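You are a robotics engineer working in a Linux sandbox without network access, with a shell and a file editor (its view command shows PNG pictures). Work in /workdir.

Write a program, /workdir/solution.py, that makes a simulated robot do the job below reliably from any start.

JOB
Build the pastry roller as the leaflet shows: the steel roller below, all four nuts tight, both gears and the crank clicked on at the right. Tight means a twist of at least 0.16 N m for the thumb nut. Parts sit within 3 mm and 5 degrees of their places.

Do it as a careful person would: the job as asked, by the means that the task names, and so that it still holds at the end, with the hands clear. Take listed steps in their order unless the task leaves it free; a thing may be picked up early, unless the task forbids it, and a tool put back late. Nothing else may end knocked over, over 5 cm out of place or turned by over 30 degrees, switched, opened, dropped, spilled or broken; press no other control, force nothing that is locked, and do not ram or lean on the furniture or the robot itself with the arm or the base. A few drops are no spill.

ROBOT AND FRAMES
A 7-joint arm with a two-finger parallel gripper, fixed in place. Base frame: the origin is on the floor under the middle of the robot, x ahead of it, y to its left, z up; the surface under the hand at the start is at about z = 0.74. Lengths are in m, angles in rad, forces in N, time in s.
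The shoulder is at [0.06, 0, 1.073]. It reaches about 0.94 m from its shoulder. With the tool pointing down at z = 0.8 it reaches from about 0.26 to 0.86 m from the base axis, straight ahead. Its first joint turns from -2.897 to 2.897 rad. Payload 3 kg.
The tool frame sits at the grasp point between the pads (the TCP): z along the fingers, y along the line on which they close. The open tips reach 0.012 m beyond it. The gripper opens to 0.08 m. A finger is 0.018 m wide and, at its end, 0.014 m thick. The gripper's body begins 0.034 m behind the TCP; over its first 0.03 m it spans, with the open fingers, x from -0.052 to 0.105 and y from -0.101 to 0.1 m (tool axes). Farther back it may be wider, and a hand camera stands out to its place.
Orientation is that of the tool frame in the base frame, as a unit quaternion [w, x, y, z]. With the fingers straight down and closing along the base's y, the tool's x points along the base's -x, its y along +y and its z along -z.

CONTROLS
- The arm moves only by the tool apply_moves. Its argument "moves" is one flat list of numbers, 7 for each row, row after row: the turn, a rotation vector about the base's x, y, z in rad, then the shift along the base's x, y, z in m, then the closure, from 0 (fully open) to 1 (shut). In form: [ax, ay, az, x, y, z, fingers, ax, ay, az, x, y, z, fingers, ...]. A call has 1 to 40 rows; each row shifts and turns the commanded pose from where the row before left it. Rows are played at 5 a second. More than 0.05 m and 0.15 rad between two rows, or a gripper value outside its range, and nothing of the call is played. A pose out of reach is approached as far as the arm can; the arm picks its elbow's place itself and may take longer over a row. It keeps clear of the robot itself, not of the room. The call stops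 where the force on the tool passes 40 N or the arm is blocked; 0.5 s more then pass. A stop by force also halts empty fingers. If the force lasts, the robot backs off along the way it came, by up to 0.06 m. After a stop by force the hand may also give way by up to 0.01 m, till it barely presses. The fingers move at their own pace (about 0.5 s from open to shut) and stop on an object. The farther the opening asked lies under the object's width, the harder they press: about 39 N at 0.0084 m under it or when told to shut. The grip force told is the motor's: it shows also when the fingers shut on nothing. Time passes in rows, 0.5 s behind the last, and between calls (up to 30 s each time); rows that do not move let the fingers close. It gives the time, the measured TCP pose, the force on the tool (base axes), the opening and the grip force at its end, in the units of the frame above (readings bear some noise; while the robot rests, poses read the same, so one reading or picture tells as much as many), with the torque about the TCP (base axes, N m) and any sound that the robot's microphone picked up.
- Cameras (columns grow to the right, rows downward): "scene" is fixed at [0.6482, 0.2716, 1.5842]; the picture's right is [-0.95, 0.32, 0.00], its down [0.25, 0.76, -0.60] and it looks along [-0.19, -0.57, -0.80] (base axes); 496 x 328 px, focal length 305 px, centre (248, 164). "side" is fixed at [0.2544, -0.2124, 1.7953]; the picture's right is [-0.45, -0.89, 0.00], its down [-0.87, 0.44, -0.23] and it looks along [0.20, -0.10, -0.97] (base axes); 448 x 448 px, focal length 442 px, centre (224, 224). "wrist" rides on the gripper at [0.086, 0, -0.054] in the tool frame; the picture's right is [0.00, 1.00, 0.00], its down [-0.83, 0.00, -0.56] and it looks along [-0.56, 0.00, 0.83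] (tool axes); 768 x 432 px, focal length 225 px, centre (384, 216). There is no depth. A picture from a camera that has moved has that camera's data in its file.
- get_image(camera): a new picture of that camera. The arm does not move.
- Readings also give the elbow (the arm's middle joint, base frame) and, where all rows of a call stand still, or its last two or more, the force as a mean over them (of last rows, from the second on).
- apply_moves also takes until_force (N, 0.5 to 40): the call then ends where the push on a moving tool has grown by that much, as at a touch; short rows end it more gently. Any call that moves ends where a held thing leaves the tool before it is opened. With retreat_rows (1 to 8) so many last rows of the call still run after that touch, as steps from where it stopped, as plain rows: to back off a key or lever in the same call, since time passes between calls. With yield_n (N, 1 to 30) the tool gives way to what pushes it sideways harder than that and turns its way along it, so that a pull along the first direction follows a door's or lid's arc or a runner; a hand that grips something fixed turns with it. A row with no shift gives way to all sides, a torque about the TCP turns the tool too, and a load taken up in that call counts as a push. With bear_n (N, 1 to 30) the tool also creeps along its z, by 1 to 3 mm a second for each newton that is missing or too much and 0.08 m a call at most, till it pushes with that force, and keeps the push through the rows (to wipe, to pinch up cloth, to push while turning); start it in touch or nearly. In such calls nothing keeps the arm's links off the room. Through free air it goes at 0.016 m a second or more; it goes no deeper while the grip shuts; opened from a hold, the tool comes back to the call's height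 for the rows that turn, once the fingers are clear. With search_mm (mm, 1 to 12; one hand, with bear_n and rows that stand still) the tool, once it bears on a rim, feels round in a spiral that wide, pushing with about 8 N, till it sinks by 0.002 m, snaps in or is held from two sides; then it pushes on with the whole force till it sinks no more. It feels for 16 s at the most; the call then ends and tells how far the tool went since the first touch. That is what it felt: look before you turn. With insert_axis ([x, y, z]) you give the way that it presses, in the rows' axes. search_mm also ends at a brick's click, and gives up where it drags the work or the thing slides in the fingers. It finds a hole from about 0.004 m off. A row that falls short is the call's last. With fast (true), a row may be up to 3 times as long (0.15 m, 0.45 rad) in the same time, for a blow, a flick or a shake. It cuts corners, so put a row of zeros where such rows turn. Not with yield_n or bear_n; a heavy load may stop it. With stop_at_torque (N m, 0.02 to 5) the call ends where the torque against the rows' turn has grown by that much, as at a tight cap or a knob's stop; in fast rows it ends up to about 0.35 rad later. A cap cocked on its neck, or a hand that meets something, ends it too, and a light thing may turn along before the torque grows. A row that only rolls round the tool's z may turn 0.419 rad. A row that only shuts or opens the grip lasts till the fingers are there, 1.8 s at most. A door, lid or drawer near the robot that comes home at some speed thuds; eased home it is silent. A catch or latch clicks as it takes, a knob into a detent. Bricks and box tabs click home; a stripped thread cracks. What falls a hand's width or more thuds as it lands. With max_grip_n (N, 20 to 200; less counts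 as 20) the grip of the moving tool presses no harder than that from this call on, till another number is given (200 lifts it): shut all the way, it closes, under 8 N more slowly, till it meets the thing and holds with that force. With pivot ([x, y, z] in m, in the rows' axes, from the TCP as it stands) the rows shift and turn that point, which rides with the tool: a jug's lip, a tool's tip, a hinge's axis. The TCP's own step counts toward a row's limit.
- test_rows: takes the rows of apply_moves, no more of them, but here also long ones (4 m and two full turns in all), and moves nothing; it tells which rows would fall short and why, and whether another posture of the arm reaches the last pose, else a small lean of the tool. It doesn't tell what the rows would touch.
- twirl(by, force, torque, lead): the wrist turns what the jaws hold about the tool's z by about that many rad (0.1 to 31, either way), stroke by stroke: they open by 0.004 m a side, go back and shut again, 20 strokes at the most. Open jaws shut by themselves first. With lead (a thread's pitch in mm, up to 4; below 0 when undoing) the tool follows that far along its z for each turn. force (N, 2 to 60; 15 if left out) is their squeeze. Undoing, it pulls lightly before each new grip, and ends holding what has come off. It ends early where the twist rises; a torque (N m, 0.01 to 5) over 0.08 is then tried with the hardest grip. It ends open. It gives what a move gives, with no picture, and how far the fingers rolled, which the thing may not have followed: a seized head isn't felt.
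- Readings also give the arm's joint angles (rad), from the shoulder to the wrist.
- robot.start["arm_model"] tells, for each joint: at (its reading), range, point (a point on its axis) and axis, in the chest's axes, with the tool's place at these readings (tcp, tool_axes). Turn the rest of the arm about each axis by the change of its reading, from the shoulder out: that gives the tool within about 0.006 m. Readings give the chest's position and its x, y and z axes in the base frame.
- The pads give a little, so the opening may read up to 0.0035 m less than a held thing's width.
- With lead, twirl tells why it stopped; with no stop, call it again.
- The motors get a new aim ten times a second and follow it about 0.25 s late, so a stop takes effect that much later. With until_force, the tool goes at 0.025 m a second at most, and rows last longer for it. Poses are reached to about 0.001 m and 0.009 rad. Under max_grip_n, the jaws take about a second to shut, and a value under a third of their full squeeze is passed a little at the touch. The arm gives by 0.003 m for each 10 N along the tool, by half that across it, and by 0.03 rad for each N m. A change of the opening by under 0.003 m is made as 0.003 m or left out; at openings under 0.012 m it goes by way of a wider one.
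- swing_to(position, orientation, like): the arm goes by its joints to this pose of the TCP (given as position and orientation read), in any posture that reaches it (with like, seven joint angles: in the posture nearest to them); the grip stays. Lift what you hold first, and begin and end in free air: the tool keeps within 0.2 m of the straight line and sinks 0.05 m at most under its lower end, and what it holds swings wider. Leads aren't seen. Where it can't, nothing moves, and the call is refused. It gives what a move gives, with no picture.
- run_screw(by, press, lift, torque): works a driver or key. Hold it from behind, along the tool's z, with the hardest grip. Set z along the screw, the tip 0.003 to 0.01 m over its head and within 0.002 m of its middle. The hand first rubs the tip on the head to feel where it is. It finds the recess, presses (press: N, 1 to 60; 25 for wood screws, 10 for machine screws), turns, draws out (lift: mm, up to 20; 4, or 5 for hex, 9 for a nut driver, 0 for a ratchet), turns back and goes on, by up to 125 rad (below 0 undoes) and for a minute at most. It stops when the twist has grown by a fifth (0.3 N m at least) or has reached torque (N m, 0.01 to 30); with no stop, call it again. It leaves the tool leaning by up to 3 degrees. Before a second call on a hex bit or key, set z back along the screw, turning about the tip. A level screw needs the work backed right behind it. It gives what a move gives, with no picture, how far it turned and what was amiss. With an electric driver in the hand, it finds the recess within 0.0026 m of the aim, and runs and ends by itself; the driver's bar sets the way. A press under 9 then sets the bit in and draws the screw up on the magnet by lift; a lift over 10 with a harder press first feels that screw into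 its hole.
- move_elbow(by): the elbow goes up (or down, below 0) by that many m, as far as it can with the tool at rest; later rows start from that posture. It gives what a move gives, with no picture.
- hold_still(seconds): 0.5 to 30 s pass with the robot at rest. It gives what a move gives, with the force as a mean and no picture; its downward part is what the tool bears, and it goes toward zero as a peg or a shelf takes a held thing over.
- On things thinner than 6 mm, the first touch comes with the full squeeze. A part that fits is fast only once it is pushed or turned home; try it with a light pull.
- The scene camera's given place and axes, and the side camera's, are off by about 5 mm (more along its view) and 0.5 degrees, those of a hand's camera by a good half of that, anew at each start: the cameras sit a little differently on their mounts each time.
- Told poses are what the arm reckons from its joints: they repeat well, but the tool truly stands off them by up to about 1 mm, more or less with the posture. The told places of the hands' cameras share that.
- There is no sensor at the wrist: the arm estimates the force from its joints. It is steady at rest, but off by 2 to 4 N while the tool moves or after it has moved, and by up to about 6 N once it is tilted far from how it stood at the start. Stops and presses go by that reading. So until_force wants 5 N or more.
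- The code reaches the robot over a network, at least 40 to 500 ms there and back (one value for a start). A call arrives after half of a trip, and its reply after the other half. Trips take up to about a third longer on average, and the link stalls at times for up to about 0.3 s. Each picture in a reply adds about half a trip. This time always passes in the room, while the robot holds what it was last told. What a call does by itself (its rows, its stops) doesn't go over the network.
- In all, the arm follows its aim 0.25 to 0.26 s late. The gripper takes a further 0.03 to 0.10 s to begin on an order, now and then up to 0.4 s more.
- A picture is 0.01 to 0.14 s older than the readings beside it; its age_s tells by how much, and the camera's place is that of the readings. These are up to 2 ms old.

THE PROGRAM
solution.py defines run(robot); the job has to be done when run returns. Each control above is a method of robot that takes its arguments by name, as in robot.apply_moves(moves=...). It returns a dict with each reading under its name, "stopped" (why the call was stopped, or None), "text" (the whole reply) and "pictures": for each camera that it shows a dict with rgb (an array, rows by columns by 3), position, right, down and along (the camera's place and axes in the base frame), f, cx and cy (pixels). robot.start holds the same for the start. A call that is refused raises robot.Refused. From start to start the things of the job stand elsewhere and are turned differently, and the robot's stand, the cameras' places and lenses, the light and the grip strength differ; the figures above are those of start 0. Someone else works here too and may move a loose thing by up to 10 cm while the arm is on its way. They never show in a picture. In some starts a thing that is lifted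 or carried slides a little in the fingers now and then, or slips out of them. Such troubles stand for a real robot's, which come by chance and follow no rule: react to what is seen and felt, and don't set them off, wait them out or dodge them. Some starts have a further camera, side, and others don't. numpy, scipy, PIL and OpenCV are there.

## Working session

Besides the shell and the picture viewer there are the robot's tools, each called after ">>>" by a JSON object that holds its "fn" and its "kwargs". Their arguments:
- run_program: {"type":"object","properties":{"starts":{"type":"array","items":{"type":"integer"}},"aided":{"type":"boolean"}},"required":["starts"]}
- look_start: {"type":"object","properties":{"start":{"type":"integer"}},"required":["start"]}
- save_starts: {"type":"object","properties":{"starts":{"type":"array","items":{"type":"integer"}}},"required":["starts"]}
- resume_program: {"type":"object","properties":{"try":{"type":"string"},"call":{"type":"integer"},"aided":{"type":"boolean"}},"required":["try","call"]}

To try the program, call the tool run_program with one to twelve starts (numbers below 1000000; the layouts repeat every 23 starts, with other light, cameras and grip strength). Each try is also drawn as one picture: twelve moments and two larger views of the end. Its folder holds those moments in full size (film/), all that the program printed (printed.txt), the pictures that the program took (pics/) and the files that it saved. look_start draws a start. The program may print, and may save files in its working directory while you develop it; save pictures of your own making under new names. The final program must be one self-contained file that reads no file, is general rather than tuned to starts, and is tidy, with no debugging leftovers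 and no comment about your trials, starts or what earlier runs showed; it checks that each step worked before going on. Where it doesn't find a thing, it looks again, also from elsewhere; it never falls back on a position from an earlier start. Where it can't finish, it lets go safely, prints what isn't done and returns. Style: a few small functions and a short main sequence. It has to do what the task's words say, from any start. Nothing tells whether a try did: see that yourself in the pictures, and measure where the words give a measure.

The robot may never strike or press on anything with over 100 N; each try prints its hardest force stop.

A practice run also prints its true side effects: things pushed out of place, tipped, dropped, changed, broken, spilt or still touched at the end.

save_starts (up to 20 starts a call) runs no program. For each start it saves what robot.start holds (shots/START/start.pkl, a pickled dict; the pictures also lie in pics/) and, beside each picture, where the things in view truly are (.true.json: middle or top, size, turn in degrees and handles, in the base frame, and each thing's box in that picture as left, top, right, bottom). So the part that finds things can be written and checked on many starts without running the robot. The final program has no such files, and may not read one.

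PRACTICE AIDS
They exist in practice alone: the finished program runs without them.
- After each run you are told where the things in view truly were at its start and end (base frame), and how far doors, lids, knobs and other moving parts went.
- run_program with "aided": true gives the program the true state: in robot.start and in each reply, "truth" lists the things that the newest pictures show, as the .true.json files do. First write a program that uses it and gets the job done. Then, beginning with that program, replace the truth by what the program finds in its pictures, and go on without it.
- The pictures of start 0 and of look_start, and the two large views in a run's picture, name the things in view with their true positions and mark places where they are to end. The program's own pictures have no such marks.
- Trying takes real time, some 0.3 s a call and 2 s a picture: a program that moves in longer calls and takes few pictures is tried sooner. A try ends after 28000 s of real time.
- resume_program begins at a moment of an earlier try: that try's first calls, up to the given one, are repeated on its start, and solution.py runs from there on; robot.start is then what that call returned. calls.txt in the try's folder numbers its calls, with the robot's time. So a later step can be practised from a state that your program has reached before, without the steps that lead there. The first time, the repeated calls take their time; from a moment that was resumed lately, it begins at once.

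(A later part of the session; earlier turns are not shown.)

>>> {"fn": "run_program", "kwargs": {"starts": [16,17,18,19,20,21,22,2], "aided": true}}

```text
start 16: the program ran to its end; ended at 410 s after 233 calls; force stops 1, the hardest at 40 N; side effects: none; picture: runs/033_start16/film.png
truly, at the start (base frame, m): roller base middle [0.461, 0.454, 0.826], turned -49.0 degrees; bottom bearing middle [0.278, 0.43, 0.751], turned 132.0 degrees; bottom bearing middle [0.599, 0.495, 0.751], turned 64.0 degrees; double bearing middle [0.305, 0.567, 0.761], turned -47.0 degrees; double bearing middle [0.143, 0.76, 0.761], turned 130.0 degrees; bearing cover middle [0.419, 0.694, 0.752], turned -25.0 degrees; bearing cover middle [0.393, 0.784, 0.752], turned 125.0 degrees; steel roller middle [0.352, 0.281, 0.768], turned -136.0 degrees; wooden roller middle [0.395, 0.34, 0.768], turned -136.0 degrees; feed table middle [0.203, 0.622, 0.802], turned -28.0 degrees; cross bar middle [0.117, 0.503, 0.756], turned -51.0 degrees; cross bar middle [0.157, 0.536, 0.756], turned -51.0 degrees; yellow gear middle [0.649, 0.154, 0.768], turned -149.0 degrees; blue gear middle [0.676, 0.11, 0.768], turned -149.0 degrees; thumb nut middle [0.447, 0.163, 0.748], turned 143.0 degrees; thumb nut middle [0.55, 0.174, 0.748], turned 126.0 degrees
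truly, at the end (base frame, m): roller base middle [0.493, 0.462, 0.826], turned -34.0 degrees; bottom bearing middle [0.424, 0.512, 0.813], turned 146.0 degrees; bottom bearing middle [0.643, 0.522, 0.748], turned 35.0 degrees; double bearing middle [0.305, 0.567, 0.761], turned -47.0 degrees; double bearing middle [0.143, 0.76, 0.761], turned 130.0 degrees; bearing cover middle [0.419, 0.694, 0.752], turned -25.0 degrees; bearing cover middle [0.393, 0.784, 0.752], turned 125.0 degrees; steel roller middle [0.352, 0.281, 0.768], turned -136.0 degrees; wooden roller middle [0.395, 0.34, 0.768], turned -136.0 degrees; feed table middle [0.203, 0.622, 0.802], turned -28.0 degrees; cross bar middle [0.117, 0.503, 0.756], turned -51.0 degrees; cross bar middle [0.157, 0.536, 0.756], turned -51.0 degrees; yellow gear middle [0.649, 0.154, 0.768], turned -149.0 degrees; blue gear middle [0.676, 0.11, 0.768], turned -149.0 degrees; thumb nut middle [0.447, 0.163, 0.748], turned 143.0 degrees; thumb nut middle [0.55, 0.174, 0.748], turned 126.0 degrees
bottom bearing: the bottom bearing slipped out
bottom bearing: the bottom bearing slipped out
bottom bearing: the arm was stopped: the force on the tool passed its limit at 40 N (the readings are from after the stop); the commanded pose is now the measured one
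bottom bearing: the bottom bearing is not as it was
bottom bearing: the bottom bearing cannot be gripped
GAVE UP the bottom bearing cannot be gripped

start 17: the program ran to its end; ended at 866 s after 629 calls; force stops 0; side effects: none; picture: runs/033_start17/film.png
truly, at the start (base frame, m): roller base middle [0.665, -0.069, 0.826], turned -81.0 degrees; bottom bearing middle [0.626, 0.233, 0.751], turned -113.0 degrees; bottom bearing middle [0.553, 0.104, 0.751], turned -93.0 degrees; double bearing middle [0.683, 0.12, 0.761], turned 109.0 degrees; double bearing middle [0.788, 0.411, 0.761], turned 172.0 degrees; bearing cover middle [0.515, 0.391, 0.752], turned 111.0 degrees; bearing cover middle [0.748, 0.273, 0.752], turned 5.0 degrees; steel roller middle [0.447, -0.048, 0.768], turned 176.0 degrees; wooden roller middle [0.52, -0.041, 0.768], turned 176.0 degrees; feed table middle [0.639, 0.367, 0.802], turned -97.0 degrees; cross bar middle [0.453, 0.24, 0.756], turned -98.0 degrees; cross bar middle [0.504, 0.233, 0.756], turned -98.0 degrees; yellow gear middle [0.555, -0.404, 0.768], turned -155.0 degrees; blue gear middle [0.578, -0.451, 0.768], turned -155.0 degrees; thumb nut middle [0.498, -0.292, 0.748], turned 57.0 degrees; thumb nut middle [0.453, -0.203, 0.748], turned -177.0 degrees
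truly, at the end (base frame, m): roller base middle [0.664, -0.069, 0.826], turned -81.0 degrees; bottom bearing middle [0.68, -0.153, 0.813], turned -82.0 degrees; bottom bearing middle [0.655, 0.015, 0.813], turned -81.0 degrees; double bearing middle [0.68, -0.153, 0.845], turned -82.0 degrees; double bearing middle [0.655, 0.015, 0.845], turned 99.0 degrees; bearing cover middle [0.681, -0.153, 0.877], turned 99.0 degrees; bearing cover middle [0.655, 0.015, 0.877], turned -81.0 degrees; steel roller middle [0.671, -0.09, 0.824], turned 8.0 degrees; wooden roller middle [0.669, -0.078, 0.865], turned -171.0 degrees; feed table middle [0.615, -0.077, 0.806], turned -81.0 degrees; cross bar middle [0.638, -0.074, 0.893], turned -81.0 degrees; cross bar middle [0.698, -0.064, 0.893], turned -81.0 degrees; yellow gear middle [0.555, -0.404, 0.768], turned -155.0 degrees; blue gear middle [0.578, -0.451, 0.768], turned -155.0 degrees; thumb nut middle [0.625, 0.011, 0.914], turned 82.0 degrees; thumb nut middle [0.65, -0.157, 0.914], turned -176.0 degrees
bottom bearing: the bottom bearing slipped out
bottom bearing: the bottom bearing lies the other way round
bottom bearing: the grip on the bottom bearing failed
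steel roller: the steel roller slipped out
bearing cover: the bearing cover is not as it was
bearing cover: the bearing cover slipped out
cross bar: the cross bar slipped out
cross bar: the cross bar slipped out
thumb nut: the thumb nut slipped out
thumb nut: the thumb nut cannot be gripped
GAVE UP the thumb nut cannot be gripped

start 18: the program ran to its end; ended at 1415 s after 901 calls; force stops 0; side effects: pr bar1 on the floor; picture: runs/033_start18/film.png
truly, at the start (base frame, m): roller base middle [0.404, 0.484, 0.826], turned 136.0 degrees; bottom bearing middle [0.217, 0.544, 0.751], turned -47.0 degrees; bottom bearing middle [0.317, 0.611, 0.751], turned -31.0 degrees; double bearing middle [0.212, 0.451, 0.761], turned 154.0 degrees; double bearing middle [0.277, 0.654, 0.761], turned -41.0 degrees; bearing cover middle [0.163, 0.579, 0.752], turned -45.0 degrees; bearing cover middle [0.262, 0.717, 0.752], turned -19.0 degrees; steel roller middle [0.277, 0.289, 0.768], turned -137.0 degrees; wooden roller middle [0.321, 0.347, 0.768], turned -136.0 degrees; feed table middle [0.248, 0.833, 0.792], turned -160.0 degrees; cross bar middle [0.042, 0.516, 0.756], turned -49.0 degrees; cross bar middle [0.081, 0.551, 0.756], turned -49.0 degrees; yellow gear middle [0.606, 0.139, 0.768], turned -105.0 degrees; blue gear middle [0.656, 0.126, 0.768], turned -105.0 degrees; thumb nut middle [0.505, 0.175, 0.748], turned 119.0 degrees; thumb nut middle [0.411, 0.174, 0.748], turned -122.0 degrees
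truly, at the end (base frame, m): roller base middle [0.404, 0.484, 0.826], turned 136.0 degrees; bottom bearing middle [0.341, 0.541, 0.813], turned 136.0 degrees; bottom bearing middle [0.463, 0.424, 0.813], turned -44.0 degrees; double bearing middle [0.34, 0.542, 0.845], turned 136.0 degrees; double bearing middle [0.463, 0.424, 0.845], turned -44.0 degrees; bearing cover middle [0.34, 0.541, 0.877], turned 136.0 degrees; bearing cover middle [0.463, 0.423, 0.877], turned -44.0 degrees; steel roller middle [0.387, 0.497, 0.824], turned 46.0 degrees; wooden roller middle [0.395, 0.488, 0.865], turned 46.0 degrees; feed table middle [0.438, 0.52, 0.806], turned -43.0 degrees; cross bar middle [-0.086, 0.383, 0.004], turned 73.0 degrees; cross bar middle [0.38, 0.461, 0.893], turned -44.0 degrees; yellow gear middle [0.606, 0.139, 0.768], turned -105.0 degrees; blue gear middle [0.656, 0.126, 0.768], turned -105.0 degrees; thumb nut middle [0.505, 0.175, 0.748], turned 119.0 degrees; thumb nut middle [0.411, 0.174, 0.748], turned -122.0 degrees
bottom bearing: the bottom bearing slipped out
bottom bearing: the bottom bearing slipped out
double bearing: the double bearing slipped out
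cross bar: the grip on the cross bar failed
cross bar: the cross bar is not to be seen
GAVE UP the cross bar is not to be seen

start 19: the program ran to its end; ended at 806 s after 463 calls; force stops 0; side effects: none; picture: runs/033_start19/film.png
truly, at the start (base frame, m): roller base middle [0.313, 0.473, 0.826], turned -50.0 degrees; bottom bearing middle [0.174, 0.551, 0.751], turned -45.0 degrees; bottom bearing middle [0.257, 0.617, 0.751], turned 136.0 degrees; double bearing middle [0.296, 0.81, 0.761], turned -92.0 degrees; double bearing middle [0.173, 0.615, 0.761], turned -37.0 degrees; bearing cover middle [0.08, 0.605, 0.752], turned 109.0 degrees; bearing cover middle [0.413, 0.549, 0.752], turned 26.0 degrees; steel roller middle [0.193, 0.318, 0.768], turned -133.0 degrees; wooden roller middle [0.234, 0.379, 0.768], turned -133.0 degrees; feed table middle [0.12, 0.831, 0.792], turned -50.0 degrees; cross bar middle [-0.015, 0.517, 0.756], turned -42.0 degrees; cross bar middle [0.02, 0.555, 0.756], turned -42.0 degrees; yellow gear middle [0.461, 0.099, 0.768], turned -133.0 degrees; blue gear middle [0.499, 0.063, 0.768], turned -133.0 degrees; thumb nut middle [0.359, 0.205, 0.748], turned 152.0 degrees; thumb nut middle [0.381, 0.14, 0.748], turned 120.0 degrees
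truly, at the end (base frame, m): roller base middle [0.313, 0.473, 0.826], turned -50.0 degrees; bottom bearing middle [0.26, 0.54, 0.813], turned -50.0 degrees; bottom bearing middle [0.37, 0.41, 0.813], turned 130.0 degrees; double bearing middle [0.37, 0.41, 0.845], turned 130.0 degrees; double bearing middle [0.26, 0.54, 0.845], turned -50.0 degrees; bearing cover middle [0.26, 0.54, 0.877], turned -50.0 degrees; bearing cover middle [0.427, 0.557, 0.748], turned -65.0 degrees; steel roller middle [0.328, 0.459, 0.824], turned -140.0 degrees; wooden roller middle [0.321, 0.469, 0.865], turned -140.0 degrees; feed table middle [0.275, 0.441, 0.806], turned 130.0 degrees; cross bar middle [-0.015, 0.517, 0.756], turned -42.0 degrees; cross bar middle [0.02, 0.555, 0.756], turned -42.0 degrees; yellow gear middle [0.461, 0.099, 0.768], turned -133.0 degrees; blue gear middle [0.499, 0.063, 0.768], turned -133.0 degrees; thumb nut middle [0.359, 0.205, 0.748], turned 152.0 degrees; thumb nut middle [0.381, 0.14, 0.748], turned 120.0 degrees
feed table: the feed table slipped out
feed table: the feed table does not sit well in the hand
double bearing: the double bearing slipped out
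bearing cover: the bearing cover slipped out
bearing cover: the bearing cover slipped out
bearing cover: the bearing cover cannot be gripped
GAVE UP the bearing cover cannot be gripped

start 20: the program ran to its end; ended at 1225 s after 923 calls; force stops 4, the hardest at 40 N; side effects: none; picture: runs/033_start20/film.png
truly, at the start (base frame, m): roller base middle [0.429, 0.4, 0.826], turned -40.0 degrees; bottom bearing middle [0.164, 0.515, 0.751], turned -69.0 degrees; bottom bearing middle [0.266, 0.48, 0.751], turned -38.0 degrees; double bearing middle [0.325, 0.562, 0.761], turned 134.0 degrees; double bearing middle [0.249, 0.744, 0.761], turned 142.0 degrees; bearing cover middle [0.34, 0.658, 0.752], turned -44.0 degrees; bearing cover middle [0.241, 0.626, 0.752], turned -25.0 degrees; steel roller middle [0.268, 0.247, 0.768], turned -133.0 degrees; wooden roller middle [0.309, 0.307, 0.768], turned -133.0 degrees; feed table middle [0.074, 0.605, 0.792], turned -42.0 degrees; cross bar middle [0.073, 0.399, 0.756], turned -51.0 degrees; cross bar middle [0.114, 0.432, 0.756], turned -51.0 degrees; yellow gear middle [0.543, 0.002, 0.768], turned -160.0 degrees; blue gear middle [0.56, -0.047, 0.768], turned -160.0 degrees; thumb nut middle [0.517, 0.125, 0.748], turned 125.0 degrees; thumb nut middle [0.425, 0.086, 0.748], turned 159.0 degrees
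truly, at the end (base frame, m): roller base middle [0.43, 0.399, 0.826], turned -40.0 degrees; bottom bearing middle [0.366, 0.456, 0.813], turned -40.0 degrees; bottom bearing middle [0.496, 0.347, 0.813], turned 140.0 degrees; double bearing middle [0.496, 0.347, 0.845], turned 140.0 degrees; double bearing middle [0.366, 0.456, 0.845], turned 140.0 degrees; bearing cover middle [0.496, 0.347, 0.877], turned 140.0 degrees; bearing cover middle [0.366, 0.456, 0.877], turned -40.0 degrees; steel roller middle [0.446, 0.389, 0.824], turned -130.0 degrees; wooden roller middle [0.437, 0.396, 0.865], turned -130.0 degrees; feed table middle [0.398, 0.36, 0.806], turned -40.0 degrees; cross bar middle [0.413, 0.378, 0.893], turned -40.0 degrees; cross bar middle [0.45, 0.424, 0.893], turned -40.0 degrees; yellow gear middle [0.511, 0.335, 0.824], turned -130.0 degrees; blue gear middle [0.51, 0.335, 0.865], turned -130.0 degrees; thumb nut middle [0.347, 0.433, 0.914], turned 162.0 degrees; thumb nut middle [0.478, 0.324, 0.914], turned -173.0 degrees
bottom bearing: the bottom bearing slipped out
bottom bearing: the arm was stopped: stopped in row 3: the force on the tool passed its limit at 40 N (the readings are from after the stop); the commanded pose is now the measured one
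bottom bearing: the arm was stopped: stopped in row 3: the force on the tool passed its limit at 40 N (the readings are from after the stop); the commanded pose is now the measured one
bottom bearing: the arm was stopped: stopped in row 3: the force on the tool passed its limit at 40 N (the readings are from after the stop); the commanded pose is now the measured one
bottom bearing: the arm was stopped: stopped in row 3: the force on the tool passed its limit at 40 N (the readings are from after the stop); the commanded pose is now the measured one
double bearing: the double bearing slipped out
wooden roller: the wooden roller slipped out
bearing cover: the bearing cover slipped out
bearing cover: the bearing cover slipped out
thumb nut: the thumb nut slipped out
thumb nut: the thumb nut is not as it was
yellow gear: the yellow gear slipped out
blue gear: the blue gear slipped out
crank: the crank slipped out
done

start 21: the program ran to its end; ended at 1043 s after 567 calls; force stops 0; side effects: none; picture: runs/033_start21/film.png
truly, at the start (base frame, m): roller base middle [0.521, 0.451, 0.826], turned -57.0 degrees; bottom bearing middle [0.067, 0.735, 0.751], turned -151.0 degrees; bottom bearing middle [0.307, 0.57, 0.751], turned -141.0 degrees; double bearing middle [0.457, 0.624, 0.761], turned -22.0 degrees; double bearing middle [0.344, 0.744, 0.761], turned 135.0 degrees; bearing cover middle [0.346, 0.672, 0.752], turned 159.0 degrees; bearing cover middle [0.166, 0.67, 0.752], turned -168.0 degrees; steel roller middle [0.262, 0.373, 0.768], turned -137.0 degrees; wooden roller middle [0.306, 0.431, 0.768], turned -137.0 degrees; feed table middle [0.301, 0.847, 0.792], turned -44.0 degrees; cross bar middle [0.045, 0.581, 0.756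], turned -53.0 degrees; cross bar middle [0.086, 0.612, 0.756], turned -53.0 degrees; yellow gear middle [0.595, 0.212, 0.768], turned -116.0 degrees; blue gear middle [0.642, 0.19, 0.768], turned -116.0 degrees; thumb nut middle [0.398, 0.329, 0.748], turned 136.0 degrees; thumb nut middle [0.542, 0.132, 0.748], turned -126.0 degrees
truly, at the end (base frame, m): roller base middle [0.521, 0.451, 0.826], turned -57.0 degrees; bottom bearing middle [0.57, 0.381, 0.813], turned -57.0 degrees; bottom bearing middle [0.476, 0.524, 0.813], turned 123.0 degrees; double bearing middle [0.457, 0.624, 0.761], turned -22.0 degrees; double bearing middle [0.344, 0.744, 0.761], turned 135.0 degrees; bearing cover middle [0.326, 0.686, 0.752], turned 127.0 degrees; bearing cover middle [0.166, 0.67, 0.752], turned -168.0 degrees; steel roller middle [0.535, 0.435, 0.824], turned -147.0 degrees; wooden roller middle [0.304, 0.433, 0.768], turned -138.0 degrees; feed table middle [0.379, 0.826, 0.757], turned -45.0 degrees; cross bar middle [0.045, 0.581, 0.756], turned -53.0 degrees; cross bar middle [0.085, 0.612, 0.756], turned -54.0 degrees; yellow gear middle [0.595, 0.212, 0.768], turned -116.0 degrees; blue gear middle [0.642, 0.19, 0.768], turned -116.0 degrees; thumb nut middle [0.398, 0.33, 0.748], turned 134.0 degrees; thumb nut middle [0.542, 0.132, 0.748], turned -126.0 degrees
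bottom bearing: the grip on the bottom bearing failed
bottom bearing: the bottom bearing slipped out
steel roller: the steel roller slipped out
steel roller: the steel roller is not as it was
feed table: the feed table slipped out
feed table: the feed table cannot be gripped
GAVE UP the feed table cannot be gripped

start 22: the program ran to its end; ended at 1525 s after 1027 calls; force stops 0; side effects: pr drive on the floor; picture: runs/033_start22/film.png
truly, at the start (base frame, m): roller base middle [0.22, 0.552, 0.826], turned 0.0 degrees; bottom bearing middle [-0.016, 0.45, 0.751], turned 74.0 degrees; bottom bearing middle [-0.071, 0.658, 0.751], turned -115.0 degrees; double bearing middle [-0.187, 0.379, 0.761], turned -163.0 degrees; double bearing middle [0.19, 0.666, 0.761], turned 59.0 degrees; bearing cover middle [0.027, 0.637, 0.752], turned -58.0 degrees; bearing cover middle [0.039, 0.533, 0.752], turned -39.0 degrees; steel roller middle [0.216, 0.365, 0.768], turned -94.0 degrees; wooden roller middle [0.209, 0.438, 0.768], turned -94.0 degrees; feed table middle [-0.239, 0.519, 0.792], turned -105.0 degrees; cross bar middle [-0.025, 0.348, 0.756], turned 0.0 degrees; cross bar middle [-0.025, 0.4, 0.756], turned 0.0 degrees; yellow gear middle [0.591, 0.477, 0.768], turned -108.0 degrees; blue gear middle [0.64, 0.461, 0.768], turned -108.0 degrees; thumb nut middle [0.487, 0.412, 0.748], turned 2.0 degrees; thumb nut middle [0.377, 0.348, 0.748], turned 44.0 degrees
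truly, at the end (base frame, m): roller base middle [0.22, 0.552, 0.826], turned 0.0 degrees; bottom bearing middle [0.134, 0.555, 0.813], turned 0.0 degrees; bottom bearing middle [0.305, 0.554, 0.813], turned 179.0 degrees; double bearing middle [-0.187, 0.379, 0.761], turned -163.0 degrees; double bearing middle [0.226, 0.702, 0.748], turned 91.0 degrees; bearing cover middle [0.026, 0.686, 0.752], turned -128.0 degrees; bearing cover middle [-0.02, 0.51, 0.752], turned -178.0 degrees; steel roller middle [0.322, 0.961, 0.02], turned 89.0 degrees; wooden roller middle [0.209, 0.435, 0.768], turned 86.0 degrees; feed table middle [-0.239, 0.519, 0.792], turned -105.0 degrees; cross bar middle [-0.025, 0.348, 0.756], turned 0.0 degrees; cross bar middle [-0.025, 0.4, 0.756], turned 0.0 degrees; yellow gear middle [0.591, 0.477, 0.768], turned -108.0 degrees; blue gear middle [0.64, 0.461, 0.768], turned -108.0 degrees; thumb nut middle [0.487, 0.412, 0.748], turned 2.0 degrees; thumb nut middle [0.377, 0.348, 0.748], turned 44.0 degrees
bottom bearing: the bottom bearing slipped out
bottom bearing: the bottom bearing slipped out
bottom bearing: the bottom bearing slipped out
steel roller: the steel roller slipped out
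solution.py:577: RuntimeWarning: Mean of empty slice.
  return np.maximum(1 - view.edge_distance[ways, rows, columns] / reach, 0).mean(1)
  ret = um.true_divide(
steel roller: the arm was stopped: stopped in row 22: the arm was blocked (arm near the robot's body); the commanded pose is now the measured one
steel roller: the arm was stopped: fell short
steel roller: the arm was stopped: fell short
steel roller: the arm was stopped: fell short
steel roller: the arm was stopped: fell short
steel roller: the arm was stopped: fell short
steel roller: the arm was stopped: fell short
GAVE UP the arm was stopped: fell short

start 2: the program ran to its end; ended at 2803 s after 1356 calls; force stops 0; side effects: pr low1 was dropped, not set down; pr bar1 was dropped, not set down; pr idle was dropped, not set down; picture: runs/033_start2/film.png
truly, at the start (base frame, m): roller base middle [0.502, 0.13, 0.826], turned -90.0 degrees; bottom bearing middle [0.587, 0.444, 0.751], turned 7.0 degrees; bottom bearing middle [0.544, 0.321, 0.751], turned -180.0 degrees; double bearing middle [0.701, 0.377, 0.761], turned 149.0 degrees; double bearing middle [0.628, 0.183, 0.761], turned -177.0 degrees; bearing cover middle [0.347, 0.561, 0.752], turned 92.0 degrees; bearing cover middle [0.485, 0.4, 0.752], turned -81.0 degrees; steel roller middle [0.316, 0.124, 0.768], turned -178.0 degrees; wooden roller middle [0.388, 0.139, 0.768], turned -178.0 degrees; feed table middle [0.396, 0.558, 0.77], turned 69.0 degrees; cross bar middle [0.298, 0.384, 0.756], turned -97.0 degrees; cross bar middle [0.349, 0.378, 0.756], turned -97.0 degrees; yellow gear middle [0.345, -0.191, 0.768], turned 180.0 degrees; blue gear middle [0.345, -0.243, 0.768], turned 180.0 degrees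; thumb nut middle [0.445, -0.091, 0.748], turned 98.0 degrees; thumb nut middle [0.37, -0.031, 0.748], turned 117.0 degrees
truly, at the end (base frame, m): roller base middle [0.502, 0.13, 0.826], turned -90.0 degrees; bottom bearing middle [0.505, 0.045, 0.813], turned -90.0 degrees; bottom bearing middle [0.506, 0.216, 0.813], turned -90.0 degrees; double bearing middle [0.505, 0.045, 0.845], turned 90.0 degrees; double bearing middle [0.505, 0.216, 0.845], turned -90.0 degrees; bearing cover middle [0.506, 0.045, 0.877], turned -90.0 degrees; bearing cover middle [0.505, 0.216, 0.877], turned -90.0 degrees; steel roller middle [0.505, 0.111, 0.824], turned 180.0 degrees; wooden roller middle [0.505, 0.123, 0.865], turned 0.0 degrees; feed table middle [0.452, 0.13, 0.806], turned -90.0 degrees; cross bar middle [0.476, 0.13, 0.893], turned -90.0 degrees; cross bar middle [0.536, 0.13, 0.893], turned -90.0 degrees; yellow gear middle [0.505, 0.027, 0.824], turned 0.0 degrees; blue gear middle [0.505, 0.027, 0.865], turned 180.0 degrees; thumb nut middle [0.475, 0.215, 0.914], turned 141.0 degrees; thumb nut middle [0.535, 0.045, 0.914], turned 133.0 degrees
bottom bearing: the bottom bearing is not as it was
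bottom bearing: the bottom bearing slipped out
bottom bearing: the bottom bearing slipped out
bottom bearing: the grip on the bottom bearing failed
bottom bearing: the grip on the bottom bearing failed
bottom bearing: the grip on the bottom bearing failed
bottom bearing: the grip on the bottom bearing failed
bottom bearing: the grip on the bottom bearing failed
bottom bearing: the bottom bearing slipped out
feed table: the feed table slipped out
double bearing: the grip on the double bearing failed
wooden roller: the wooden roller slipped out
cross bar: the cross bar slipped out
cross bar: the cross bar slipped out
thumb nut: the thumb nut slipped out
yellow gear: the yellow gear slipped out
crank: the crank slipped out
done
```

```bash
cd /workdir; for s in 16 17 18; do echo "== $s"; grep -vE ' (sight|base|went|inspect|TRUE|again) ' runs/033_start$s/log.txt | cut -c1-170; done
```

```text
== 16
#78 missing [] 
#78 SEAT 0 bottom bearing cpu 0 wall 0 
#78 plan bottom bearing True 2.1 [127. 127.  0.  0.  0.  6.] 
#83 relook 1.0 [-0.  0. -0. -0.3 -0.5 0.1] 
#85 grip None 0.0 
#88 DROP bottom bearing 0.66 [-96. -55. 222.] 0.0 
#89 TROUBLE the bottom bearing slipped out [2]
#114 adopt bottom bearing 0.71 [33. 47. 76.] [-0. -0.2 1. ] [5]
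#114 plan bottom bearing True 2.3 [127. 127.  0.  0.  0.  6.] 
#118 relook 0.86 [-0.1 0. -0. -0.2 0.6 0.4] 
#120 grip None 0.0 
#135 SEAT 1 bottom bearing cpu 15 wall 103 
#135 plan bottom bearing True 4.8 [127. 127.  0.  0.  0.  6.] 
#139 relook 0.89 [ 0.1 0.  0. -0.4 0.3 0.2] 
#141 grip None 0.0 
#144 DROP bottom bearing 0.02 [ 58. 129. 173.] 0.0 
#145 TROUBLE the bottom bearing slipped out [13]
#172 adopt bottom bearing 0.74 [60. 44. 75.] [-1. -0. -0.] [16]
#172 plan bottom bearing False 3.9 [76. 58. 58. -8. 33. 0.] 
#176 relook 1.0 [-0.1 -0. -0. -0.1 -1. -0. ] 
#178 grip None -0.2 
#183 TROUBLE the arm was stopped: the force on the tool passed its limit at 40 N (the readings are from after the stop); the commanded pose is now the measured one [18]
#190 plan bottom bearing False 3.9 [76. 58. 58. -8. 33. 0.] 
#194 relook 0.24 [ 4.6  0.  -0.  -0.1 -11.4 -10.4] 
#195 TROUBLE the bottom bearing is not as it was [20]
#232 adopt bottom bearing 0.71 [64. 52. 75.] [-1. 0. -0.] [23]
#233 TROUBLE the bottom bearing cannot be gripped [24]
#233 GAVE UP the bottom bearing cannot be gripped 
== 17
#79 missing [] 
#79 SEAT 0 bottom bearing cpu 0 wall 0 
#79 plan bottom bearing True 1.9 [127. 127.  0.  0.  0.  6.] 
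#84 relook 0.99 [ 0. -0.  0.3 -0.3 -1.1 -0.1] 
#86 grip None 0.1 
#101 SEAT 1 bottom bearing cpu 3 wall 32 
#101 plan bottom bearing True 2.9 [119. 119. -16.  0. 15.  6.] 
#105 relook 0.98 [0. 0. 0.1 0. 0.1 0. ] 
#107 grip None -0.1 
#110 DROP bottom bearing 0.7 [-25. 23. 215.] 0.0 
#111 TROUBLE the bottom bearing slipped out [8]
#136 adopt bottom bearing 0.53 [73. 15. 75.] [-1. -0.  0.3] [11]
#136 doubted double bearing 
#136 adopt double bearing 0.74 [66. 18. 75.] [-1. -0. 0.] [12]
#136 plan bottom bearing False 6.6 [76. 58. 58. -8. 15. 0.] 
#141 TROUBLE the bottom bearing lies the other way round [13]
#142 plan bottom bearing False 6.6 [-62. -80. 80.  8. 15.  0.] 
#146 relook 0.65 [-0.  0. -0.  0.3 -3.1 -0.3] 
#148 grip None -6.1 
#150 TROUBLE the grip on the bottom bearing failed [14]
#163 adopt bottom bearing 0.78 [72. 15. 75.] [0. 0. 1.] [15]
#163 plan bottom bearing True 1.4 [127. 127.  0.  0.  0.  6.] 
#167 relook 0.98 [-0. -0. -0. -0.1 -0.9 -0. ] 
#169 grip None 0.1 
#184 SEAT 2 steel roller cpu 61 wall 284 
#184 plan steel roller True 1.5 [180.  0.  0.  0.  0.  0.] 
#188 relook 0.73 [-0. -0.1 -0.2 -0.4 1.2 -0.4] 
#190 grip None -0.4 
#193 DROP steel roller 0.02 [ -73. -211. 180.] 0.0 
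#194 TROUBLE the steel roller slipped out [23]
#206 adopt steel roller 0.86 [45. -3. 77.] [-0. -0. -1.] [24]
#206 plan steel roller True 1.5 [180.  0.  0.  0.  0.  0.] 
#210 relook 0.66 [ 0. -0.1 0. -0.1 0. -0.7] 
#212 grip None -0.7 
#227 SEAT 3 feed table cpu 69 wall 333 
#227 plan wooden roller False 2.2 [180.  0.  0.  0.  0.  0.] 
#231 relook 0.76 [-0. -0. -0.1 -0.1 0.5 -0.2] 
#233 grip None -0.9 
#242 plan feed table True 0.8 [ 0. 180.  0.  0.  0. 39.] 
#247 relook 0.64 [-0. -0. -0.6 0.4 -1.1 -0.4] 
#249 grip None -0.4 
#264 SEAT 4 double bearing cpu 71 wall 360 
#264 plan double bearing True 2.6 [119. 119. -16.  0. 15. 16.] 
#269 relook 0.92 [-0. -0. -0.1 -1.1 0.5 -0.1] 
#271 grip None -0.1 
#287 SEAT 5 double bearing cpu 73 wall 383 
#287 plan double bearing False 3.8 [76. 58. 58. -8. 15. 0.] 
#291 relook 0.96 [ 0.1 -0. -0. -0.1 -0.8 -1.1] 
#293 grip None -0.7 
#302 plan double bearing True 3.5 [ 80. 80. -62.  0. 15. 16.] 
#306 relook 0.81 [ 0. -0.  0.  0.6 -0.  0.1] 
#308 grip None -0.1 
#324 SEAT 6 wooden roller cpu 87 wall 448 
#324 plan wooden roller True 1.5 [180.  0.  0.  0.  0.  0.] 
#328 relook 0.72 [-0. -0. -0.2 0.7 1.9 0. ] 
#330 grip None -0.9 
#345 SEAT 7 bearing cover cpu 90 wall 468 
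#345 plan bearing cover True 0.8 [127. 127.  0.  0.  0.  7.] 
#349 relook 0.03 [0. 0. 2.5 1.6 0.6 0. ] 
#350 TROUBLE the bearing cover is not as it was [59]
#362 adopt bearing cover 0.84 [79. 25. 75.] [0. 0. 1.] [60]
#362 plan bearing cover True 0.8 [127. 127.  0.  0.  0.  7.] 
#366 relook 1.0 [ 0.  0. -0.  0.3 0.9 0.2] 
#368 grip None -0.4 
#384 SEAT 8 bearing cover cpu 96 wall 507 
#384 plan bearing cover True 0.8 [127. 127.  0.  0.  0.  7.] 
#388 relook 0.88 [ 0. -0.  0.1 -0.3 -1.3 -0.2] 
#390 grip None -0.4 
#393 DROP bearing cover 0.65 [-64. 30. 220.] 0.0 
#394 TROUBLE the bearing cover slipped out [68]
#419 adopt bearing cover 0.81 [67. 12. 75.] [0. 0. 1.] [71]
#419 plan bearing cover True 2.0 [ 119. -119.  16.  0.  15.  7.] 
#423 relook 0.86 [ 0. -0.  0.3 -0.8 -0.5 0.1] 
#425 grip None -0.4 
#440 SEAT 9 cross bar cpu 105 wall 558 
#440 plan cross bar True 1.5 [180.  0.  0.  0.  0.  5.] 
#445 relook 0.87 [ 0. -0.  0.2 0.6 -0.9 0. ] 
#447 grip None -0.7 
#450 DROP cross bar 0.08 [-324. -117. 209.] 0.0 
#451 TROUBLE the cross bar slipped out [79]
#463 adopt cross bar 0.72 [51. 23. 76.] [ 0. -0. 1.] [80]
#463 plan cross bar True 1.5 [ 0. 180.  0.  0.  0.  5.] 
#467 relook 0.85 [ 0. -0.  0.1 0.5 -0.3 0.1] 
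#469 grip None -0.4 
#484 SEAT 10 cross bar cpu 108 wall 594 
#484 plan cross bar True 1.8 [180.  0.  0.  0.  0.  5.] 
#488 relook 0.81 [ 0.  0.  0.1 0.4 -1.2 -0.2] 
#490 grip None -0.7 
#493 DROP cross bar 0.22 [-271. -111. 214.] 0.0 
#494 TROUBLE the cross bar slipped out [88]
#506 adopt cross bar 0.82 [46. 24. 76.] [ 0. -0. 1.] [89]
#506 plan cross bar True 1.8 [180.  0.  0.  0.  0.  5.] 
#510 relook 0.86 [ 0. -0.  0.1 0.2 -0.7 0.1] 
#512 grip None -0.7 
#527 SEAT 11 thumb nut cpu 112 wall 626 
#527 plan thumb nut True 0.4 [180.  0.  0.  0.  0.  6.] 
#531 relook 0.63 [-0.  0. -0.1 0.6 0.1 -0.1] 
#533 grip None -1.3 
#536 DROP thumb nut 0.71 [-49. -37. 210.] 0.0 
#537 TROUBLE the thumb nut slipped out [97]
#562 adopt thumb nut 0.49 [63. 3. 76.] [-1. -0. -0.] [100]
#562 plan thumb nut True 0.6 [ 0. 180.  0.  0.  0.  6.] 
#566 relook 0.67 [-0.  0. -0.  0.5 -0.1 -0.1] 
#568 grip None -1.3 
#584 SEAT 12 thumb nut cpu 125 wall 690 
#584 plan thumb nut True 0.8 [ 0. 180.  0.  0.  0.  6.] 
#588 relook 0.71 [-0.  0. -0.  0.6 0.6 -0.1] 
#590 grip None -1.1 
#606 SEAT 13 thumb nut cpu 128 wall 714 
#606 plan thumb nut True 1.2 [ 0. 180.  0.  0.  0.  6.] 
#610 relook 0.7 [-0. -0.  0.3 0.5 -0.2 -0.1] 
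#612 grip None -1.1 
#628 SEAT 14 thumb nut cpu 131 wall 736 
#629 TROUBLE the thumb nut cannot be gripped [122]
#629 GAVE UP the thumb nut cannot be gripped 
== 18
#88 adopt thumb nut 0.69 [45. 22. 75.] [0. 0. 1.] [1]
#100 adopt bottom bearing 0.65 [22. 54. 75.] [-0. 0. 1.] [2]
#113 adopt thumb nut 0.67 [50. 17. 75.] [0. 0. 1.] [3]
#125 adopt blue gear 0.65 [65. 13. 77.] [ 0. 0. -1.] [4]
#137 adopt thumb nut 0.66 [51. 33. 75.] [0.1 0.1 1. ] [5]
#149 adopt bearing cover 0.61 [16. 58. 75.] [0. 0. 1.] [6]
#161 adopt cross bar 0.66 [ 4. 52. 76.] [ 0. -0. 1.] [7]
#174 adopt thumb nut 0.71 [41. 17. 75.] [ 0. -0. 1.] [8]
#187 adopt bearing cover 0.61 [26. 72. 75.] [0. 0. 1.] [9]
#199 adopt double bearing 0.59 [28. 65. 76.] [-0. -0. 1.] [10]
#211 adopt cross bar 0.63 [ 8. 55. 76.] [-0. -0. 1.] [11]
#211 missing [] 
#211 SEAT 0 bottom bearing cpu 0 wall 0 
#211 plan bottom bearing True 1.5 [ 127. -127.  0.  0.  0.  6.] 
#215 relook 0.28 [-0. -0.  1.1 -1.9 -0.3 0. ] 
#217 grip None -0.1 
#220 DROP bottom bearing 0.55 [ 18. 18. 217.] 0.0 
#221 TROUBLE the bottom bearing slipped out [13]
#283 adopt bottom bearing 0.49 [13. 53. 75.] [ 0. 0. -1.] [16]
#283 doubted bearing cover 
#283 doubted cross bar 
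#283 adopt cross bar 0.59 [ 1. 49. 76.] [ 0.2 -0.2 1. ] [17]
#283 plan bottom bearing True 5.1 [ 119. -119.  16.  0.  15.  6.] 
#288 relook 0.79 [-0. -0. -0. -0.6 -0.2 0.3] 
#290 grip None -0.1 
#305 SEAT 1 bottom bearing cpu 184 wall 456 
#317 adopt bearing cover 0.67 [17. 61. 75.] [ 0. -0. 1.] [24]
#317 doubted cross bar 
#317 adopt cross bar 0.75 [ 6. 54. 76.] [0. 0. 1.] [25]
#317 doubted cross bar 
#317 adopt cross bar 0.59 [ 1. 49. 76.] [ 0.2 -0.2 1. ] [26]
#317 plan bottom bearing False 3.8 [ 24. -24. 88.  0. 33. -6.] 
#321 relook 0.78 [ 0.1 -0.  0.1 0.3 -4.1 -0.2] 
#323 grip None -0.1 
#333 plan bottom bearing True 7.2 [101. 101. -42.  0. 15.  6.] 
#338 relook 0.6 [ 0. -2.6 -0. -0.8 -0.  0.2] 
#340 grip None -0.1 
#343 DROP bottom bearing 0.65 [214. -11. 230.] 0.0 
#344 TROUBLE the bottom bearing slipped out [30]
#356 adopt bottom bearing 0.66 [18. 60. 75.] [-1. 0. -0.] [31]
#356 doubted holder 
#356 adopt holder 0.72 [12. 72. 74.] [ 0. -0. 1.] [32]
#356 doubted bearing cover 
#356 adopt bearing cover 0.56 [ 9. 55. 75.] [-0. -0. 1.] [33]
#356 plan bottom bearing False 3.8 [-62. -80. 80.  8. 33.  0.] 
#360 relook 0.82 [-0.  0.  0. -0.  2.  0.3] 
#362 grip None 0.0 
#371 plan bottom bearing True 4.9 [101. 101. -42.  0. 15. -6.] 
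#375 relook 0.92 [-0.  0.6 0. -2.7 -0.1 0.4] 
#377 grip None -0.1 
#395 SEAT 2 steel roller cpu 260 wall 670 
#395 plan steel roller True 2.1 [180.  0.  0.  0.  0.  0.] 
#401 relook 0.47 [-0.  0.1 0.1 -0.6 -0.1 0.3] 
#403 grip None -0.6 
#430 SEAT 3 feed table cpu 264 wall 696 
#430 plan feed table True 2.9 [119. 119. -16. 56.  0. 53.] 
#435 relook 0.58 [0.1 0. 0.4 1.2 0. 0.2] 
#437 grip None 0.0 
#452 SEAT 4 double bearing cpu 266 wall 717 
#452 plan double bearing True 0.9 [ 0. -0. 90.  0.  0. -16.] 
#456 relook 0.75 [ 0.1 -0.  0.3 -0.  0.9 -0.1] 
#458 grip None -0.3 
#473 SEAT 5 double bearing cpu 268 wall 746 
#473 plan double bearing True 1.5 [ 0. -0. 90.  0.  0. -16.] 
#477 relook 0.84 [-0. -0. -0.5 -0.7 -0.5 0.4] 
#479 grip None -0.3 
#482 DROP double bearing 0.69 [ 98. 35. 234.] 0.0 
#483 TROUBLE the double bearing slipped out [63]
#508 adopt double bearing 0.58 [26. 49. 76.] [-0. -0. 1.] [66]
#508 doubted bearing cover 
#508 plan double bearing True 1.7 [ 0. -0. 90.  0. 15. -16.] 
#512 relook 0.81 [-0. -0. -0.2 0.2 -1.6 0.3] 
#514 grip None -0.3 
#529 SEAT 6 wooden roller cpu 361 wall 927 
#542 adopt bearing cover 0.65 [26. 72. 75.] [-0. -0. 1.] [73]
#542 plan wooden roller True 1.7 [180.  0.  0.  0.  0.  0.] 
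#547 relook 0.66 [-0.  0.  0.1 -1.4 0.9 0.4] 
#549 grip None -0.9 
#576 SEAT 7 bearing cover cpu 369 wall 965 
#576 plan bearing cover True 0.8 [ 127. -127.  0.  0.  0.  7.] 
#580 relook 0.82 [ 0.  0. -0.1 0.1 0.9 0.1] 
#582 grip None -0.3 
#597 SEAT 8 bearing cover cpu 371 wall 988 
#597 plan bearing cover False 12.5 [-127. -127.  -0.  0. -30.  9.] 
#601 relook 0.63 [ 0. -0. -0.  1.2 0.4 0.1] 
#603 grip None -0.3 
#612 plan bearing cover True 0.8 [127. 127.  0.  0.  0.  7.] 
#616 relook 0.8 [-0. -0.  0. -2. -0.9 0.2] 
#618 grip None -0.3 
#633 SEAT 9 cross bar cpu 426 wall 1075 
#633 plan cross bar True 1.3 [ 0. 180.  0.  0.  0.  5.] 
#637 relook 0.69 [-0. -0.1 0.1 -0.1 -0.5 0.5] 
#639 grip None -0.6 
#654 SEAT 10 cross bar cpu 427 wall 1091 
#654 plan cross bar True 2.6 [ -0. -165.  -0.  0.  0.  5.] 
#658 relook 0.06 [ -2.3  2.1 -12.5 -3.8  0.3  0.7] 
#660 grip None -20.0 
#662 TROUBLE the grip on the cross bar failed [101]
#901 TROUBLE the cross bar is not to be seen [102]
#901 GAVE UP the cross bar is not to be seen 
```

```bash
cd /workdir; ls; wc -l src/*.py; ls dev; ls runs | tail -20
```

```text
__pycache__
dev
pics
runs
shots
solution.py
src
start0
tmp
  185 src/a_geometry.py
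  201 src/b_parts.py
  163 src/c_vision.py
  149 src/c_vision2.py
  144 src/d_arm.py
  145 src/e_room.py
  184 src/e_search.py
  243 src/f_plan.py
  345 src/g_steps.py
 1759 total
aid.py
build.py
cmp.py
data.py
ed.py
full.py
kit.py
lg.sh
lib.py
look.py
m1.py
m2.py
m3.py
m4.py
meas.py
mk.sh
r_all.py
r_drag.py
r_drop.py
r_res.py
rec.py
rehearse.py
res.sh
sheet.py
t_survey.py
t_survey2.py
top.py
truthroom.py
x1.py
x2.py
x3.py
x4.py
x5.py
x6.py
x7.py
x8.py
x_common.py
x_res.py
029_start8
030_start1
030_start11
030_start12
030_start13
030_start14
030_start15
030_start2
030_start4
030_start9
031_start11
032_start11
033_start16
033_start17
033_start18
033_start19
033_start2
033_start20
033_start21
033_start22
```

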